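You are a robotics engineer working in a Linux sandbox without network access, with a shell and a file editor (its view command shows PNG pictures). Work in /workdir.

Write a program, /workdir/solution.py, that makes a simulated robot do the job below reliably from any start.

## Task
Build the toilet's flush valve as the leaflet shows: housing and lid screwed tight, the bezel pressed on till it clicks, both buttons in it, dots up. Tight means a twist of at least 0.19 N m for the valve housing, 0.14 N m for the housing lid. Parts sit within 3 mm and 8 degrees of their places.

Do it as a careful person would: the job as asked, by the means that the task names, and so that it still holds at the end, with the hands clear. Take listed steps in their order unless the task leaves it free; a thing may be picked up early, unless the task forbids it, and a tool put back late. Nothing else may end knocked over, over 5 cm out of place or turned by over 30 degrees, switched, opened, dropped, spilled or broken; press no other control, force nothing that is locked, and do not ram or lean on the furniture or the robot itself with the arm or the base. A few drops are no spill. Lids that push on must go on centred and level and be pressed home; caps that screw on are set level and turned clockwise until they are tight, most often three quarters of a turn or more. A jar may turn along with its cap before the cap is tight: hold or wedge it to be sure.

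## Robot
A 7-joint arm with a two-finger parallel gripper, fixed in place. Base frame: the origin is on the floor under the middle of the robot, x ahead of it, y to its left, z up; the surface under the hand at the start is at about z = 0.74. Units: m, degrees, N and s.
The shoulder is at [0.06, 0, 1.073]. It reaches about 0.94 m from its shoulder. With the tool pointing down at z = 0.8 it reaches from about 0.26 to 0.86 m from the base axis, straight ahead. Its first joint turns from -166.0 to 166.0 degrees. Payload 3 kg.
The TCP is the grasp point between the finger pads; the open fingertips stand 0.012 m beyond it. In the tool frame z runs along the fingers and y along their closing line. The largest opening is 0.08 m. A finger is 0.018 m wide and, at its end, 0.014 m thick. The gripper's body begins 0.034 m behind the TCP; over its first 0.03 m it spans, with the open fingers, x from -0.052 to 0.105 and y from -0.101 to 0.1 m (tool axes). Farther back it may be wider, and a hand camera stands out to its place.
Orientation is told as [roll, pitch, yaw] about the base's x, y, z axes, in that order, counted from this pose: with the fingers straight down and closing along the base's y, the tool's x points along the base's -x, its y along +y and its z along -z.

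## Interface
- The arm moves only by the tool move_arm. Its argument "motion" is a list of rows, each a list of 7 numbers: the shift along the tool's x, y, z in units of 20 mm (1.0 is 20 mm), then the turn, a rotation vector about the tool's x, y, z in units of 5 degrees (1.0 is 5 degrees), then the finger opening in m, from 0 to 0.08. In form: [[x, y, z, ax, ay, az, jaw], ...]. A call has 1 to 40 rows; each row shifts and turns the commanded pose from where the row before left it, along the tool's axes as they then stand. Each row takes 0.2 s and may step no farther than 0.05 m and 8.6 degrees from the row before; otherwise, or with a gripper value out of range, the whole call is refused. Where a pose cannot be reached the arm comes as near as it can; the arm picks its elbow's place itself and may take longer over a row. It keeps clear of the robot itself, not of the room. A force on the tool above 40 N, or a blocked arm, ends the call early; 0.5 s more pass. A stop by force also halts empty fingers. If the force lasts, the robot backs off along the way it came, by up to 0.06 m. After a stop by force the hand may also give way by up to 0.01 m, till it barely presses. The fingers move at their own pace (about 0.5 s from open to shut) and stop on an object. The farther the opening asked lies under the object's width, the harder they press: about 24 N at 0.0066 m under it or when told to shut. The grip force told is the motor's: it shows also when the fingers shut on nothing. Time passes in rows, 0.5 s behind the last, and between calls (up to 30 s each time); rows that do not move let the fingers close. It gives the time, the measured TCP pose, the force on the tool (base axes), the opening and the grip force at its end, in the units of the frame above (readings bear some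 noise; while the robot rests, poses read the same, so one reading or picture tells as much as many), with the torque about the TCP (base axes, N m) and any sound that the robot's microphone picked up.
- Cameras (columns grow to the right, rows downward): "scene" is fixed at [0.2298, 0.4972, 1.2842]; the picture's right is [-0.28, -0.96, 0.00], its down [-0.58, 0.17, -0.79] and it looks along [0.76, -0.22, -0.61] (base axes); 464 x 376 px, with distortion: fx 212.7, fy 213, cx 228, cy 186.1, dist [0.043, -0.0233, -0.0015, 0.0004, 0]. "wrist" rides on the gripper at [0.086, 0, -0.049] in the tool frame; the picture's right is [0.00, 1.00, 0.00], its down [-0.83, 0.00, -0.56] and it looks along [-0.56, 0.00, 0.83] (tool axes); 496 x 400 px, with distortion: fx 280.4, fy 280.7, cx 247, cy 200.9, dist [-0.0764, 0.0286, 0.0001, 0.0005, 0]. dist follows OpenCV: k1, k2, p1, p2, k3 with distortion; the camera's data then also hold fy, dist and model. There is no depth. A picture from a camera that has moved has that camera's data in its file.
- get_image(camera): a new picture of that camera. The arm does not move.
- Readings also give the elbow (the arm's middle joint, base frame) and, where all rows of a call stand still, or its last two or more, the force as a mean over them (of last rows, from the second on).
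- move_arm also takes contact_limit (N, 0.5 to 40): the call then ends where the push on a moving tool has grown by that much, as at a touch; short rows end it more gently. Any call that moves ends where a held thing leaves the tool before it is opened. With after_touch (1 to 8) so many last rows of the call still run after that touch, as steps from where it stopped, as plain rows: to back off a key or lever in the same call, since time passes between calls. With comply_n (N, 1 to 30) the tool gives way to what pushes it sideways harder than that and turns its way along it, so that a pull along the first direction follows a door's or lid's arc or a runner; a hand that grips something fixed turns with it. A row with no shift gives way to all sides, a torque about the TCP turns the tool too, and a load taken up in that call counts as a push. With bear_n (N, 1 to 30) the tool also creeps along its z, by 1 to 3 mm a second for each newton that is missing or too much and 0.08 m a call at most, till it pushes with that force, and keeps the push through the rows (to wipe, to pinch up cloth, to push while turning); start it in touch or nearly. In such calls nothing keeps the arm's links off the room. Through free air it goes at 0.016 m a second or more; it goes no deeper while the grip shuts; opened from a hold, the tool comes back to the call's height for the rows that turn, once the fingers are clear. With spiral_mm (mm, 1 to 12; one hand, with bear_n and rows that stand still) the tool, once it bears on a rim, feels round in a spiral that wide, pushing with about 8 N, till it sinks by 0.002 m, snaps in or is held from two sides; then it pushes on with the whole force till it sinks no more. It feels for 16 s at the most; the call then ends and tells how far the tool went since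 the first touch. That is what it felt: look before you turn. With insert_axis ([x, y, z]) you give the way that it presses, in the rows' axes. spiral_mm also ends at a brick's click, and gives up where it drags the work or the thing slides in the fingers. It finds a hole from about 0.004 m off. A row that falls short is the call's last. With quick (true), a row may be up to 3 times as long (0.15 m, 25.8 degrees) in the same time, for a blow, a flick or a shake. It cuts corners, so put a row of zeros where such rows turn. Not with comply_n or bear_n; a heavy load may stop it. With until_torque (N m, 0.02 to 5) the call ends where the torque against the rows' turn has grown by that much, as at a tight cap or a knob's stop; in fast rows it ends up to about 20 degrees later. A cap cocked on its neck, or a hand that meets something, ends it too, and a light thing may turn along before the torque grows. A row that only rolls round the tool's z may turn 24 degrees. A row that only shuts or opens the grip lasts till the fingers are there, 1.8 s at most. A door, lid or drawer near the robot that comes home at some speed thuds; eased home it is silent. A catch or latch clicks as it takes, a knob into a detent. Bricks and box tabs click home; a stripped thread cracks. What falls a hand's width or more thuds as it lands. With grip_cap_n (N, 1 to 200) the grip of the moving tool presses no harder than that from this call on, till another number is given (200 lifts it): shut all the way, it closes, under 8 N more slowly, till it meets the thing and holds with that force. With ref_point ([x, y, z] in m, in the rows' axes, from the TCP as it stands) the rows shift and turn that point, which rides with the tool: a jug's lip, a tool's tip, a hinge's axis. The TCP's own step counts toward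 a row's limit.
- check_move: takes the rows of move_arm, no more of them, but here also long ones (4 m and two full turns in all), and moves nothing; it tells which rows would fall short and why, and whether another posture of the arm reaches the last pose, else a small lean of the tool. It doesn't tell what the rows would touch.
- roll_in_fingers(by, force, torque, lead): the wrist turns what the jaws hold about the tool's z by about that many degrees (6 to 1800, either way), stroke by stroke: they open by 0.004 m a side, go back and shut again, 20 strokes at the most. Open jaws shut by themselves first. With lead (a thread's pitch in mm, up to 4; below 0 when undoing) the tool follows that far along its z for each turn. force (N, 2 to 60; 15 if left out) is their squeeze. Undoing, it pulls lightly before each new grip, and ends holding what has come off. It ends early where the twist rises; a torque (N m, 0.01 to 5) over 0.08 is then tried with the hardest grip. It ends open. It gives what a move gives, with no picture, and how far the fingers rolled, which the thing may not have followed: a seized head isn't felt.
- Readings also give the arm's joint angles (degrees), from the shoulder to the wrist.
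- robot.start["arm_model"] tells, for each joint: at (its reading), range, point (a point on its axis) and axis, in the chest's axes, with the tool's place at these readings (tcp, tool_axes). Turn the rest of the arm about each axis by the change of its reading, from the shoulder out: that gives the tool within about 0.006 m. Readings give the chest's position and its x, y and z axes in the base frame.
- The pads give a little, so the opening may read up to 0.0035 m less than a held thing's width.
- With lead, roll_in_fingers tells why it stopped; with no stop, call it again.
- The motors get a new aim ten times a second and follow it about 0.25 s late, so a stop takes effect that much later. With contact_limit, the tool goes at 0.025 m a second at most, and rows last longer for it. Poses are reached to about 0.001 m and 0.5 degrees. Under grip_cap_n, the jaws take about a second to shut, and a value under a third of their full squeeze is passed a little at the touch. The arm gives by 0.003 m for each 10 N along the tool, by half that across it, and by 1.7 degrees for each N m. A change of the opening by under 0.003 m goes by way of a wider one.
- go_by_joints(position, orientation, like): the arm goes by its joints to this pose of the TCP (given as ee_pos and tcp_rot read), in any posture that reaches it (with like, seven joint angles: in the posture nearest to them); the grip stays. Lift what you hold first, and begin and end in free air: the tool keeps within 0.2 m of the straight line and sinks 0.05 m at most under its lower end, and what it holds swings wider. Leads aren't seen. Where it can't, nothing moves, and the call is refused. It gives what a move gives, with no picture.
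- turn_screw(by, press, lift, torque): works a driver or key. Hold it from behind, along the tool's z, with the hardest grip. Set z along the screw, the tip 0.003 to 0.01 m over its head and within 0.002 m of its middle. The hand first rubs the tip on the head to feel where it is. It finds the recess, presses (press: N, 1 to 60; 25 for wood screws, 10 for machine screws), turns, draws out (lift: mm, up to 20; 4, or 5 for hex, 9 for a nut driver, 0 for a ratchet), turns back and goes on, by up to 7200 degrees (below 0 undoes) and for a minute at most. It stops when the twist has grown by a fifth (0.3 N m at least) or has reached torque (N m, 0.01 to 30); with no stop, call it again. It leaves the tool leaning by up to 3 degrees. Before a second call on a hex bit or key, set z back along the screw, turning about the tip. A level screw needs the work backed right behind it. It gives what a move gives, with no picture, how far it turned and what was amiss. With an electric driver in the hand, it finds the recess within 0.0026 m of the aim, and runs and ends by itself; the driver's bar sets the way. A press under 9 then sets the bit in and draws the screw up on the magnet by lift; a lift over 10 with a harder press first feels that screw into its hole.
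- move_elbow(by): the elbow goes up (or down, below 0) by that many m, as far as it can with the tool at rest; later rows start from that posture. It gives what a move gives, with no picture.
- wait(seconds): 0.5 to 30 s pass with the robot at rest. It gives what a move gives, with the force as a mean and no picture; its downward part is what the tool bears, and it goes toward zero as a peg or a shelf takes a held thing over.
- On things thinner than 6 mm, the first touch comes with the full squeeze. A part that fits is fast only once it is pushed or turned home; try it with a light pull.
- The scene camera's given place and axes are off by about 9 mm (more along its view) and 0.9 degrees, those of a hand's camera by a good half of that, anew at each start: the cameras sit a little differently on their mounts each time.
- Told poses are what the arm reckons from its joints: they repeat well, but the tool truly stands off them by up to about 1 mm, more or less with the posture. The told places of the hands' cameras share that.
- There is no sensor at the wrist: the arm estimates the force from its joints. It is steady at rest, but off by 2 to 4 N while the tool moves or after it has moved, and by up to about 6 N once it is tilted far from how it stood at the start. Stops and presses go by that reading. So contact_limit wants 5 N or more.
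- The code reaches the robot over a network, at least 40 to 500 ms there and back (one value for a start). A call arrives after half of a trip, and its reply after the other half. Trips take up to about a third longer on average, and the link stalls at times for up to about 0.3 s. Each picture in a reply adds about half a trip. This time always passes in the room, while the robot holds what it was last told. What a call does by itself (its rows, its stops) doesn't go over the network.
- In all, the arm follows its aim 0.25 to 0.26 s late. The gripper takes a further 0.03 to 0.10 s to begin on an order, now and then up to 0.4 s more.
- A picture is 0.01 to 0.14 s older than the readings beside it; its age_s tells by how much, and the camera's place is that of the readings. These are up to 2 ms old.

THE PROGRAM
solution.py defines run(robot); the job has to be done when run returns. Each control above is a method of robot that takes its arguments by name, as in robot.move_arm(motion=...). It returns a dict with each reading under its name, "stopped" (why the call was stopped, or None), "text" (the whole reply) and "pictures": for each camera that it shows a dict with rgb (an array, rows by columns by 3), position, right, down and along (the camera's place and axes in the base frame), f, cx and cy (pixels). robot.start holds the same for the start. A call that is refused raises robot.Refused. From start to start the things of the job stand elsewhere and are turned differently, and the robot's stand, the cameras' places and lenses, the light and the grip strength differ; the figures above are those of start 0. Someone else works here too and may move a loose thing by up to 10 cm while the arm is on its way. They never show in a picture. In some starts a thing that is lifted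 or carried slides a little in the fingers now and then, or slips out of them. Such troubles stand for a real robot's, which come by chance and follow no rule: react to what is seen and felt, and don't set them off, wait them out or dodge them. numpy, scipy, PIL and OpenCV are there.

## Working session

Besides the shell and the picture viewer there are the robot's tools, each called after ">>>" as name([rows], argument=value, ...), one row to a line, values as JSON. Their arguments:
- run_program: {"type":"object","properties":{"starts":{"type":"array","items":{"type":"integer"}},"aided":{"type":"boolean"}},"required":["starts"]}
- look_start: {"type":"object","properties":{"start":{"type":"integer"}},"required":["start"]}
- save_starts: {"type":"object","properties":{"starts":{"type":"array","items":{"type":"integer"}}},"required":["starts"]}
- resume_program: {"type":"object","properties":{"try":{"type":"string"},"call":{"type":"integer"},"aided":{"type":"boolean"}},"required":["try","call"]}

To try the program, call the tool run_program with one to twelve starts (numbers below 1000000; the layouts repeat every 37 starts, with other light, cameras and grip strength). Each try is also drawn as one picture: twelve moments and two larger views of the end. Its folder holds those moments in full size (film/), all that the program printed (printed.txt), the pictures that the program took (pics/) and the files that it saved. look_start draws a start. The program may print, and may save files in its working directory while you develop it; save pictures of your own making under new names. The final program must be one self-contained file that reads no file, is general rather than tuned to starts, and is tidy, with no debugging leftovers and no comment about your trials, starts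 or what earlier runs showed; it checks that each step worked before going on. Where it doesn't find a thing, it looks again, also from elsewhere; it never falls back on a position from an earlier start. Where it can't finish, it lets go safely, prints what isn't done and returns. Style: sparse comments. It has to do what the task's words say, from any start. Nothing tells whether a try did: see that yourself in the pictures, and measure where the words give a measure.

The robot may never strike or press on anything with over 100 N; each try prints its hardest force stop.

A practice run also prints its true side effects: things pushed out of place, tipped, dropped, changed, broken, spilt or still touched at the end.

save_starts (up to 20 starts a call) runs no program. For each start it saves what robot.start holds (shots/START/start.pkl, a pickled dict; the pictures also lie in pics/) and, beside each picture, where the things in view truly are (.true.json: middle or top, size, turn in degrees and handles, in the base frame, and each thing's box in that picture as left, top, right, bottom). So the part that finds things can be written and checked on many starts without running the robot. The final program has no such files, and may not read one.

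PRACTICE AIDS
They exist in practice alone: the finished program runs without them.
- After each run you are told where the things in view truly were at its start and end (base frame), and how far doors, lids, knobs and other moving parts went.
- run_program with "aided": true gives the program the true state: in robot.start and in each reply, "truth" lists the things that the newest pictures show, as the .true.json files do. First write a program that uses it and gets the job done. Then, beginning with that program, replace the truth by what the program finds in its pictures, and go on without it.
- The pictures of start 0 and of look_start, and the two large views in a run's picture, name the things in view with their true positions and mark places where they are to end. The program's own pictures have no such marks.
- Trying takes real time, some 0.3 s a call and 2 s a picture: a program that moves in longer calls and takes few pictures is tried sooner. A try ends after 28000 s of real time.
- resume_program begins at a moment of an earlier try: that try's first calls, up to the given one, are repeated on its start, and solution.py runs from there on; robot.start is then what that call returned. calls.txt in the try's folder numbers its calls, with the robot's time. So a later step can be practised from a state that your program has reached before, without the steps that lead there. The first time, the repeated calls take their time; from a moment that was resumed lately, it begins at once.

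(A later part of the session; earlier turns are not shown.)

```bash
cd /workdir; sed -n 1,560p solution.py
```

```text
"""Builds the toilet's flush valve on its base plate, as the leaflet shows.

Lengths are in mm and angles in degrees. A tool pose is [x, y, z, yaw, tilt],
the tilt being a turn about the line along which the fingers close.
"""
import re
from collections import namedtuple
from contextlib import suppress
from itertools import islice, product
from operator import itemgetter

import cv2
import numpy as np
from scipy.optimize import least_squares
from scipy.spatial.transform import Rotation

TABLE = 740.0
SHOULDER = np.array([60.0, 0.0, 1073.0])
UPPER_ARM, FOREARM, ELBOW_CRANK = 326.6, 392.8, 0.215
WRIST_BACK, WRIST_ASIDE = 207.0, 88.0
YAW_RANGE = (-112.0, 202.0)
CAMERA_AT = np.array([86.1, 0.0, -49.2])
CAMERA_AXES = np.array([[0, 1, 0], [-0.8269, 0, -0.5623], [-0.5623, 0, 0.8269]]).T
OPEN = 80.0
UP = np.array([0.0, 0.0, 1.0])
first_of, second_of = itemgetter(0), itemgetter(1)


class Trouble(Exception):
    """A step did not work out."""


class Lost(Trouble):
    """A part is nowhere to be seen, or cannot be got at."""


def turn(axis, degrees):
    c, s = np.cos(np.radians(degrees)), np.sin(np.radians(degrees))
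    return np.array({"x": [[1, 0, 0], [0, c, -s], [0, s, c]],
                     "y": [[c, 0, s], [0, 1, 0], [-s, 0, c]],
                     "z": [[c, -s, 0], [s, c, 0], [0, 0, 1]]}[axis])


def tool_axes(yaw, tilt):
    return turn("z", yaw) @ turn("y", tilt) @ np.diag([-1.0, 1.0, -1.0])


def unit(v):
    return v / (np.linalg.norm(v, axis=-1, keepdims=True) + 1e-12)


def wrap(degrees):
    return (degrees + 180.0) % 360.0 - 180.0


def heading(v):
    return np.degrees(np.arctan2(v[1], v[0]))


def towards(degrees):
    return turn("z", degrees)[:, 0]


def azimuth(point):
    return heading(point[:2] - SHOULDER[:2])


def polar(radius, degrees):
    return np.r_[SHOULDER[:2], TABLE] + radius * towards(degrees)


def blur(image, sigma):
    return cv2.GaussianBlur(image, (0, 0), sigma)


def sample(image, uv):
    flat = uv.reshape(-1, uv.shape[-2], 2).astype(np.float32)
    got = cv2.remap(image, flat, None, cv2.INTER_LINEAR)
    return got.reshape(uv.shape[:-1] + image.shape[2:])


def told_pose(picture):
    return 1000 * np.array(picture["position"], float), np.array([picture[k] for k in ("right", "down", "along")]).T


class View:
    """One picture; camera is its told pose on the tool, and mount the shared correction to that."""

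    def __init__(self, picture, camera=(CAMERA_AT, CAMERA_AXES), mount=None, gap=None):
        self.rgb = picture["rgb"].astype(np.float32)
        self.mount = np.zeros(6) if mount is None else mount
        self.told_at, self.told_axes = told_pose(picture)
        self.focal = np.array([picture["f"], picture.get("fy", picture["f"])])
        self.centre = np.array([picture["cx"], picture["cy"]])
        self.dist = np.array(picture.get("dist", np.zeros(5)), float)
        self.tool = Rotation.from_matrix(self.told_axes @ camera[1].T).as_matrix()
        self.tcp = self.told_at - self.tool @ camera[0]
        self.gap = gap
        self.frame = np.zeros(self.rgb.shape[:2], np.float32)
        self.frame[4:-3, 3:-3] = 1
        self.clear = self.clear_of_fingers(3.0)
        self.unexplained = np.ones_like(self.frame)
        self.smooth = blur(self.rgb, 0.6)
        fine, coarse = (np.percentile(np.hypot(*np.gradient(blur(self.rgb.mean(2), k))), 99.9) for k in (0.6, 2.0))
        self.crispness = float(np.clip(fine / (2.15 * coarse + 1e-6), 0.75, 1))
        log = np.log(self.smooth + 6)
        self.tones = np.dstack([log.mean(2), log[..., 0] - log[..., 2],
                                log[..., 1] - (log[..., 0] + log[..., 2]) / 2])

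    def pose(self, mount=None):
        mount = self.mount if mount is None else mount
        return (self.told_at + self.told_axes @ mount[:3],
                self.told_axes @ Rotation.from_rotvec(np.radians(mount[3:6])).as_matrix())

    def project(self, points):
        eye, axes = self.pose()
        seen = (points - eye) @ axes
        depth = np.maximum(seen[..., 2], 1.0)
        x, y = seen[..., 0] / depth, seen[..., 1] / depth
        k1, k2, p1, p2, k3 = self.dist
        r = np.minimum(x * x + y * y, 2.5)
        gain = 1 + r * (k1 + r * (k2 + r * k3))
        bent = [x * gain + 2 * p1 * x * y + p2 * (r + 2 * x * x),
                y * gain + 2 * p2 * x * y + p1 * (r + 2 * y * y)]
        return np.clip(np.stack(bent, -1) * self.focal + self.centre, -9999, 9999)

    def clear_of_fingers(self, margin):
        mask = self.frame.copy()
        outline = [(-1, 13), (15, 13), (32, -36), (5, -36), (-1, -9)]
        for side in (-1, 1) if self.gap is not None else ():
            corners = [(x, side * (self.gap / 2 + y + margin * np.sign(y - 6)), z + margin * np.sign(z))
                       for x in (-10 - margin, 10 + margin) for y, z in outline]
            uv = self.project(self.tcp + np.array(corners) @ self.tool.T)
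            cv2.fillConvexPoly(mask, cv2.convexHull(np.int32(uv)), 0)
        return mask

    def covered(self, points):
        mask = cv2.fillConvexPoly(np.zeros_like(self.frame), cv2.convexHull(np.int32(self.project(points))), 1)
        return cv2.dilate(mask, np.ones((5, 5)))


class Grid:
    """A square of level plane onto which pictures are flattened."""

    def __init__(self, middle, half, step):
        line = np.arange(-half, half + step / 2, step)
        self.xy = np.stack(np.meshgrid(middle[0] + line, middle[1] + line), -1)
        self.step = step

    def within(self, middle, radius):
        return np.linalg.norm(self.xy - middle[:2], axis=-1) < radius

    def pixels(self, view, z):
        size = len(self.xy)
        sparse = cv2.resize(self.xy, (size // 4, size // 4))
        return cv2.resize(view.project(np.dstack([sparse, np.full(sparse.shape[:2], z)])), (size, size))

    def ring_mean(self, image, inner, outer):
        n = int(outer / self.step + 1)
        radius = np.hypot(*np.mgrid[-n:n + 1, -n:n + 1]) * self.step
        kernel = np.clip((outer - radius) / self.step + 0.5, 0, 1)
        if inner > 0:
            kernel -= np.clip((inner - radius) / self.step + 0.5, 0, 1)
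        return cv2.filter2D(image, -1, np.float32(kernel / kernel.sum()))

    def peaks(self, score, count, apart):
        score, found = score.copy(), []
        for _ in range(count):
            index = np.unravel_index(score.argmax(), score.shape)
            found.append((float(score[index]), self.xy[index]))
            score[self.within(self.xy[index], apart)] = -np.inf
        return found


def base_candidates(view):
    """Places that look like a dark disc on a pale plate amid wood."""
    grid = Grid(SHOULDER, 900, 4.0)
    uv = grid.pixels(view, TABLE + 16)
    light, warmth, _ = np.moveaxis(sample(view.tones, uv), -1, 0)
    clear = sample(view.clear, uv)

    def mean(image, inner, outer):
        return grid.ring_mean(image * clear, inner, outer) / (grid.ring_mean(clear, inner, outer) + 1e-3)

    plate = mean(light, 48, 62)
    uneven = np.sqrt(np.maximum(mean(light * light, 48, 62) - plate ** 2, 0))
    contrast = plate - mean(light, 12, 38) - uneven
    wood = mean(warmth, 95, 125) - np.maximum(mean(warmth, 48, 62), mean(warmth, 12, 38))
    score = np.clip(contrast, 0, 1) * np.clip(wood / 0.2, 0, 1) * (grid.ring_mean(clear, 0, 62) > 0.8)
    return grid.peaks(score * (grid.within(SHOULDER, 850) & ~grid.within(SHOULDER, 300)), 2, 80)


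def wood_mask(view):
    chroma = view.tones[..., 1:]
    usual = np.median(chroma[:280][view.clear[:280] > 0], axis=0)
    return np.float32((np.abs(blur(chroma, 1.0) - usual) < (0.2, 0.07)).all(2)) * view.clear


def flattened_grain(view, grid, z):
    uv = grid.pixels(view, z)
    light = sample(np.log(view.rgb.mean(2) + 6), uv)
    wood = cv2.morphologyEx(np.uint8(sample(wood_mask(view), uv) > 0.9), cv2.MORPH_CLOSE, np.ones((3, 3)))
    wood = np.float32(cv2.erode(wood, np.ones((5, 5))))
    grain = (blur(light, 1.0) - blur(light * wood, 5) / (blur(wood, 5) + 1e-3)) * wood
    grain /= np.sqrt(blur(grain * grain, 12)) + 0.005
    near = grid.within(view.told_at, 1.5 * (view.told_at[2] - z))
    return np.uint8(np.clip(128 + 40 * grain, 0, 255)), np.uint8(cv2.erode(wood, np.ones((31, 31))) * near)


def grain_matches(flats):
    matches = []
    for i, (first, first_ok) in enumerate(flats):
        for j, (second, second_ok) in enumerate(flats[:i]):
            spots = cv2.goodFeaturesToTrack(first, 80, 0.02, 15, mask=first_ok & second_ok, blockSize=15)
            if spots is None:
                continue
            moved, found, _ = cv2.calcOpticalFlowPyrLK(first, second, spots, None, winSize=(31, 31), maxLevel=2)
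            for a, b in zip(spots[found > 0].tolist(), moved[found > 0].tolist()):
                if min(b) > 0 and max(b) < len(second) - 1:
                    patches = cv2.getRectSubPix(first, (31, 31), a), cv2.getRectSubPix(second, (31, 31), b)
                    if cv2.matchTemplate(*patches, cv2.TM_CCOEFF_NORMED)[0, 0] > 0.62:
                        matches.append((i, j, *a, *b))
    return np.array(matches).reshape(-1, 6)


def calibrate(views, middle):
    """Corrects the views' shared mount so that they agree on the table's grain.

    Returns the table's height, or None if the pictures do not settle it.
    """
    mount, table, grid = views[0].mount, TABLE, Grid(middle, 300, 1.0)

    def poses(trial):
        return [np.array(part) for part in zip(*(view.pose(trial) for view in views))]

    for _ in range(3):
        matches = grain_matches([flattened_grain(view, grid, table) for view in views])
        if len(matches) < 60:
            return None
        which = matches[:, :2].astype(int)
        spots = np.dstack([matches[:, 2:].reshape(-1, 2, 2) + grid.xy[0, 0], np.full(which.shape, table)])
        eyes, axes = poses(mount)
        rays = np.einsum("nkji,nkj->nki", axes[which], spots - eyes[which])

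        def misfit(x):
            eyes, axes = poses(x)
            way, eye = np.einsum("nkij,nkj->nki", axes[which], rays), eyes[which]
            hit = eye[..., :2] + way[..., :2] * (TABLE + x[6] - eye[..., 2:]) / way[..., 2:]
            return np.r_[2 * (hit[:, 0] - hit[:, 1]).ravel(), x / (5, 5, 5, 0.6, 0.6, 0.6, 2)]

        solved = least_squares(misfit, np.r_[mount, table - TABLE], loss="cauchy")
        mount[:], table = solved.x[:6], TABLE + solved.x[6]
    return table if np.median(np.abs(solved.fun)) < 1.5 else None


def part_axes(pose):
    return turn("z", pose[3]) @ turn("y", pose[4]) @ turn("z", pose[5])


def upright(place, spin=0.0):
    return np.r_[place, 0.0, 0.0, spin]


def placed(points, pose):
    return pose[:3] + points @ part_axes(pose).T


def circle(radius, count, middle=(0.0, 0.0)):
    angle = (np.arange(count) + 0.5) * 2 * np.pi / count
    return middle + radius * np.c_[np.cos(angle), np.sin(angle)]


def rectangle(x0, x1, y0, y1):
    return np.array([(x0, y0), (x1, y0), (x1, y1), (x0, y1)], float)


def outward(polygon):
    """Normals of a counter-clockwise polygon's sides."""
    return unit(np.roll(polygon, -1, 0) - polygon)[:, ::-1] * (1, -1)


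def lifted(flat, z):
    return np.c_[flat, np.full(len(flat), z)]


class Turned:
    """A solid of revolution; the corners are (radius, height[, shows as a crease])."""

    def __init__(self, *corners):
        self.corners = np.array([corner[:2] for corner in corners], float)
        self.crease = [len(corner) > 2 for corner in corners]
        self.normals = outward(self.corners)
        self.mask = np.zeros((500, 250), np.uint8)
        cv2.fillPoly(self.mask, [np.int32(4 * self.corners) + (0, 4)], 1)
        self.mask = cv2.erode(self.mask, np.ones((3, 3)))

    def inside(self, points):
        column = np.minimum(4 * np.hypot(points[..., 0], points[..., 1]) + 0.5, 249).astype(int)
        return self.mask[np.clip(4 * points[..., 2] + 4.5, 0, 499).astype(int), column] > 0

    def skin(self):
        sides = zip(self.corners, np.roll(self.corners, -1, 0), self.normals)
        rings = [ring for start, end, normal in sides if normal[0] > -0.5
                 for ring in np.linspace(start, end, int(np.linalg.norm(end - start) / 9) + 1, endpoint=False)]
        return np.concatenate([lifted(circle(radius, int(radius) + 2), z) for radius, z in rings])

    def edges(self, eye):
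        for k, (radius, z) in enumerate(self.corners):
            if radius == 0:
                continue
            ring = circle(1, int(16 + 2 * radius))
            points = lifted(radius * ring, z)
            sight = np.c_[ring @ eye[:2] - radius, np.full(len(ring), eye[2] - z)]
            before, after = self.normals[k - 1], self.normals[k]
            faces = (sight @ np.c_[before, after] > 0).sum(1)
            convex = before[0] * after[1] > before[1] * after[0]
            shown = (faces == 1) & convex | (faces == 2) & self.crease[k]
            yield points[shown], lifted(ring[:, ::-1] * (-1, 1), 0)[shown]
            top, span = self.corners[(k + 1) % len(self.corners), 1], np.hypot(*eye[:2])
            for side in (-1, 1) if after[0] > 0.999 and span > 1.3 * radius else ():
                graze = radius * towards(heading(eye) + side * np.degrees(np.arccos(radius / span)))
                heights = np.arange(z + 2, top - 1, 2.5)
                yield graze + np.outer(heights, UP), np.tile(UP, (len(heights), 1))


class Prism:
    """An upright convex prism with chamfered ends; without height, a mere outline."""

    def __init__(self, outline, bottom, top, spacing=1.5, chamfer=0.0):
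        self.bottom, self.top, self.chamfer = bottom, top, chamfer
        self.outline, self.normals = outline, outward(outline)
        closed = np.r_[outline, outline[:1]]
        length = np.r_[0, np.cumsum(np.linalg.norm(np.diff(closed, axis=0), axis=1))]
        steps = np.arange(spacing / 2, length[-1], spacing)
        self.rim = np.c_[np.interp(steps, length, closed[:, 0]), np.interp(steps, length, closed[:, 1])]
        self.rim_normals = self.normals[np.searchsorted(length, steps) - 1]

    def inside(self, points):
        within = (points[..., 2] > self.bottom + 0.3) & (points[..., 2] < self.top - 0.3 - self.chamfer)
        limits = (self.outline * self.normals).sum(1) - 0.3
        within[within] = (points[within][:, :2] @ self.normals.T < limits).all(1)
        return within

    def skin(self):
        rings = np.r_[self.rim[::3], self.rim[::6] / 2]
        return np.concatenate([lifted(rings, z) for z in np.linspace(self.bottom, self.top, 4)])

    def edges(self, eye):
        cut, tangents = self.chamfer, lifted(self.rim_normals[:, ::-1] * (-1, 1), 0)
        facing = ((eye[:2] - self.rim) * self.rim_normals).sum(1)
        upper, lower = facing > self.top - eye[2], facing > eye[2] - self.bottom
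        rims = [(0, self.top - cut, upper), (cut, self.top, ~upper),
                (0, self.bottom + cut, (facing > 0) & ~lower), (cut, self.bottom, lower)]
        for inset, z, shown in rims if self.top > self.bottom else rims[:2]:
            yield lifted(self.rim - inset * self.rim_normals, z)[shown], tangents[shown]
        front = ((eye[:2] - self.outline) * self.normals).sum(1) > 0
        heights = np.arange(self.bottom + 2, self.top - 1, 1.2)
        for corner in self.outline[front != np.roll(front, 1)]:
            yield np.r_[corner, 0] + np.outer(heights, UP), np.tile(UP, (len(heights), 1))


def sleeve(bore, radius, height, chamfer):
    return Turned((bore + chamfer, 0), (radius - chamfer, 0), (radius, chamfer), (radius, height - chamfer),
                  (radius - chamfer, height), (bore + chamfer, height), (bore, height - chamfer), (bore, chamfer))


def button(flat, half_width, dots):
    """A slice of the round button face, its origin midway between the dots."""
    side = np.sign(dots[0][0])
    arc = np.linspace(-1, 1, 17) * np.arcsin(half_width / 22.4)
    outline = side * np.r_[[(side * flat, -half_width)], 22.4 * np.c_[np.cos(arc), np.sin(arc)],
                           [(side * flat, half_width)]]
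    middle = np.mean(dots, axis=0)
    marks = [Prism(circle(3.6, 24, dot - middle), 26, 26, 0.8) for dot in dots]
    return [Prism(outline - middle, 0, 26.2, chamfer=1.4)] + marks


SHAPES = {
    "base": [Turned((0, 11), (42, 11), (42, 16), (40, 16), (40, 21, 1), (34, 21), (34, 29.5, 1), (28.5, 29.5, 1),
                    (28.5, 20), (20, 20), (20, 30, 1), (15.75, 30, 1), (15.75, 20), (5, 20), (5, 83), (3.5, 85),
                    (0, 85))],
    "plate": [Prism(rectangle(-65, 65, -65, 65), 0, 11.5, 5)]
             + [Prism(rectangle(-12.5, 12.5, y, y + 24), 2, 2, 3) for y in (-85, 61)],
    "washer": [sleeve(5.5, 21.5, 8, 0.6)],
    "tube": [Turned((6, 0), (20, 0), (20, 4.4), (10.5, 4.4), (10.5, 86.5), (8.9, 88.2), (6, 88.2))],
    "blue": [sleeve(11, 21.5, 30, 1.5)],
    "green": [sleeve(11, 19.5, 20, 1.5)],
    "housing": [Turned((22.5, 0), (27.4, 0), (27.4, 12), (28, 12), (28, 80.4), (25.5, 80.4, 1), (25.5, 91.6, 1),
                       (22.5, 91.6, 1), (22.5, 80.3, 1))],
    "lid": [Turned((26, 0), (28.8, 0), (29.5, 0.7), (29.5, 14.6), (27.9, 16.2), (16, 16.2), (16, 32.7, 1),
                   (15, 33.7), (10, 33.7, 1), (10, 12), (26, 12))],
    "bezel": [Turned((16, 0), (20.6, 0), (20.6, 16), (27, 18), (27, 32.8, 1), (26, 33.8), (24.2, 33.8),
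                     (23.2, 32.6, 1), (23.2, 18.3), (0, 18.3), (0, 14), (16, 14)),
              Prism(rectangle(-6.5, -3.6, -22.5, 22.5), 18.3, 31.5)],
    "small": button(-7.3, 18.5, [(-14.9, 0.0)]),
    "large": button(-2.7, 21.1, [(9.8, -5.5), (9.8, 5.5)]),
}
TITLE = dict(washer="seal washer", tube="overflow tube", blue="blue float", green="green float",
             housing="valve housing", lid="housing lid", bezel="bezel", small="small button", large="large button")
RADIUS = dict(washer=21.5, tube=20, blue=21.5, green=19.5, housing=28, lid=29.5, bezel=27, small=21, large=25)
HEIGHT = dict(washer=8, tube=88, blue=30, green=20, housing=92, lid=34, bezel=34, small=26, large=26)
# Along the bezel's x: a button's origin from the bezel's middle, and its flat ends from that origin.
BUTTONS = dict(small=(-14.9, 4.9), large=(9.8, -7.4))
ORIENTED, LONG = ("bezel", *BUTTONS), ("tube", "housing")
PLATE = 11.5
SKIN = {name: solids[0].skin() for name, solids in SHAPES.items()}
# The tilts at which each part may come to rest after a fall, and where along its axis it is then gripped.
TIPPED = dict(washer={90: 4}, tube={96.6: 73}, blue={90: 21}, green={90: 15}, housing={90: 80, 180: 12},
              lid={90: 12, 125: 12, 180: 10}, bezel={70: 26, 90: 26, 180: 24},
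              small={90: 20, -90: 20, 180: 6}, large={90: 20, -90: 20, 180: 6})
# From how far off upright each part, let go, still comes to stand.
STEADY = dict(washer=45, tube=9, blue=27, green=30, housing=12, lid=42, bezel=22, small=11, large=20)


def nearest_rest(name, pose):
    return min((0, *TIPPED[name]), key=lambda tilt: abs(wrap(tilt - pose[4])))


def is_tipped(pose):
    return abs(wrap(pose[4])) > 6


def middle_of(name, pose):
    return placed(HEIGHT[name] / 2 * UP, pose)


def bottom_of(name, pose):
    return placed(SKIN[name], pose)[:, 2].min()


def distance_to(name, pose, points, extra=0.0):
    """From the part, lengthened at its foot by extra, to the nearest point; below zero for points inside it."""
    x, y, z = ((points - pose[:3]) @ part_axes(pose)).T
    out = np.array([np.hypot(x, y) - RADIUS[name], np.maximum(z - HEIGHT[name], -z - extra)])
    return (np.hypot(*np.maximum(out, 0)) + np.minimum(out.max(0), 0)).min()


def resting(name, place, yaw, tilt, spin=0.0):
    """The pose of a part that touches the place's level with its middle over the place."""
    if tilt == 0:
        return upright(place, yaw + spin)
    pose = np.r_[0.0, 0.0, 0.0, yaw, tilt, spin]
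    pose[:3] = place - np.r_[middle_of(name, pose)[:2], bottom_of(name, pose)]
    return pose


def told_from(yaw, name, pose):
    """The pose nearest to the given one that tilts only along that yaw."""
    axes = turn("z", -yaw) @ part_axes(pose)
    tilt = np.degrees(np.arctan2(axes[0, 2], axes[2, 2]))
    told = np.r_[pose[:3], yaw, tilt, heading(turn("y", -tilt) @ axes[:, 0])]
    told[:3] += middle_of(name, pose) - middle_of(name, told)
    return told


def behind_fingers(view, points):
    x, y, z = np.moveaxis((points - view.tcp) @ view.tool, -1, 0)
    out = np.abs(y) - view.gap / 2
    return (np.abs(x) < 11) & (z < 13.5) & (out > np.clip(-9 - z, 0, 30) / 4 - 0.5) & (out < 20 - z / 3)


def in_sight(view, points, things):
    rays = points[:, None] + unit(view.pose()[0] - points)[:, None] * np.geomspace(1.2, 170, 46)[:, None]
    hidden = behind_fingers(view, rays).any(1) | (sample(view.frame, view.project(points)[None])[0] < 1)
    for name, pose in things:
        local = (rays - pose[:3]) @ part_axes(pose)
        for solid in SHAPES[name]:
            hidden |= solid.inside(local).any(1)
    return ~hidden


def visible_edges(view, names, pose, others):
    """Edge points and tangents, in their own frame, that the view can see of the named shapes."""
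    eye, axes = view.pose()[0], part_axes(pose)
    pieces = [edge for name in names for solid in SHAPES[name] for edge in solid.edges((eye - pose[:3]) @ axes)]
    points, tangents = (np.concatenate(column) for column in zip(*pieces))
    shown = in_sight(view, placed(points, pose), [(name, pose) for name in names] + list(others))
    return points[shown], tangents[shown]


def discount(view, names, pose, others):
    """Keeps the edges of a known thing from counting as evidence for anything else."""
    points, tangents = visible_edges(view, names, pose, others)
    strokes = view.project(placed(np.stack([points - 3 * tangents, points + 3 * tangents], 1), pose))
    cv2.polylines(view.unexplained, np.int32(strokes.round()), False, 0, 5)


def edge_evidence(view, points, tangents, pose, steps, reach):
    """How edge-like the picture is across each edge point, and how each step moves that point."""
    def pixels(local, trial):
        return view.project(placed(local, trial))

    uv = pixels(points, pose)
    along = unit(pixels(points + 0.2 * tangents, pose) - uv)
    across = along[:, ::-1] * (1, -1)
    spots = uv[:, None] + np.arange(-reach, reach + 0.1, 0.5)[:, None] * across[:, None]
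    colour = sum(sample(view.smooth, spots + shift * along[:, None]) for shift in (-1.2, 0, 1.2)) / 3
    slope = np.linalg.norm(np.gradient(colour, 0.5, axis=1), axis=2) * sample(view.unexplained, spots)
    scale = 0.08 * view.crispness * (colour.mean((1, 2))[:, None] + 40)
    moves = np.array([((pixels(points, pose + 0.1 * step) - uv) * across).sum(1) / 0.1 for step in steps]).T
    return slope / scale, moves


def nearest_peaks(slope, expected):
    """For each row the offset (pixels) and weight of the likeliest edge near the expected one."""
    middle, left, right = slope[:, 1:-1], slope[:, :-2], slope[:, 2:]
    offsets = (np.arange(middle.shape[1]) - (middle.shape[1] - 1) / 2) / 2
    offsets = offsets + np.clip((left - right) / (left + right - 2 * middle - 1e-6), -1, 1) / 4
    weight = middle ** 2 / (1 + middle ** 2) * (middle >= left) * (middle > right)
    best = (weight * np.exp(-((offsets - expected[:, None]) / 1.5) ** 2)).argmax(1)
    rows = np.arange(len(slope))
    return offsets[rows, best], weight[rows, best]


def fit(names, pose, views, slack, others=(), search=(), pivot=0.0):
    """Lays the shapes' edges on those in the pictures; returns the pose and the share of edges matched.

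    slack is how far the pose may be off (along and across its yaw, up, and in its three angles, which turn
    about the height pivot on its axis), and search lists which of these to scan over that range first.
    """
    pose, slack, steps, total = np.array(pose, float), np.array(slack) + 1e-4, np.eye(6), np.zeros(6)
    steps[:3, :3] = turn("z", pose[3]).T
    steps[3, :3] = -np.radians(pivot) * np.cross(UP, part_axes(pose)[:, 2])
    steps[4, :3] = -np.radians(pivot) * turn("z", pose[3]) @ turn("y", pose[4])[:, 0]
    for scan in [search] * bool(search) + [()] * 3:
        edges = [(view, *visible_edges(view, names, pose + total @ steps, others)) for view in views]
        found = [edge_evidence(*edge, pose + total @ steps, steps, 40 if scan else 5)
                 for edge in edges if len(edge[1]) > 15]
        if not found:
            return pose, 0.0
        slope, moves = (np.concatenate(column) for column in zip(*found))
        change = best_shift(slope, moves, slack, scan) if scan else np.zeros(6)
        for _ in range(0 if scan else 4):
            offset, weight = nearest_peaks(slope, moves @ change)
            weight = weight / (1 + ((offset - moves @ change) / 0.7) ** 2) ** 2
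            change = np.linalg.solve(moves.T * weight @ moves + np.diag(slack ** -2),
                                     moves.T * weight @ offset - total / slack ** 2)
        total += change
    return pose + total @ steps, float(weight.mean())


def best_shift(slope, moves, slack, scan):
    few = slice(None, None, len(slope) // 400 + 1)
    strength, moves = slope[few] / (1 + slope[few]), moves[few]
    strength = strength - cv2.blur(strength, (15, 1))
    counts = np.clip(slack * np.abs(moves).mean(0) * 1.5, 2, 24 if len(scan) < 3 else 10).astype(int)
    lines = [np.linspace(-1, 1, 2 * counts[k] + 1) * slack[k] if k in scan else [0.0] for k in range(6)]
    shifts = np.stack(np.meshgrid(*lines), -1).reshape(-1, 6)
    columns = np.clip(2 * shifts @ moves.T + slope.shape[1] / 2, 0, slope.shape[1] - 1).astype(int)
    return shifts[strength[np.arange(len(strength)), columns].sum(1).argmax()]


# Rings that each part fills: colour ("-" for any other), height, inner and outer radius, share expected.
LOOKS = {
    "washer": [("red", 8, 8, 19, 1), ("-red", 4, 27, 33, 1)],
    "tube": [("white", 88, 6.5, 10, 0.9), ("-white", 88, 0, 4, 0.9), ("white", 5, 12, 18, 0.8)],
    "blue": [("blue", 30, 13, 19, 1), ("blue", 3, 14, 19, 0.7), ("-blue", 15, 31, 37, 1)],
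    "green": [("green", 20, 13, 18, 1), ("green", 3, 14, 17, 0.7), ("-green", 10, 27, 33, 1)],
    "housing": [("white", 92, 22.5, 26, 0.9), ("-white", 92, 0, 19, 0.6), ("grey", 45, 24, 27, 0.8),
                ("grey", 5, 22, 26, 0.8)],
```

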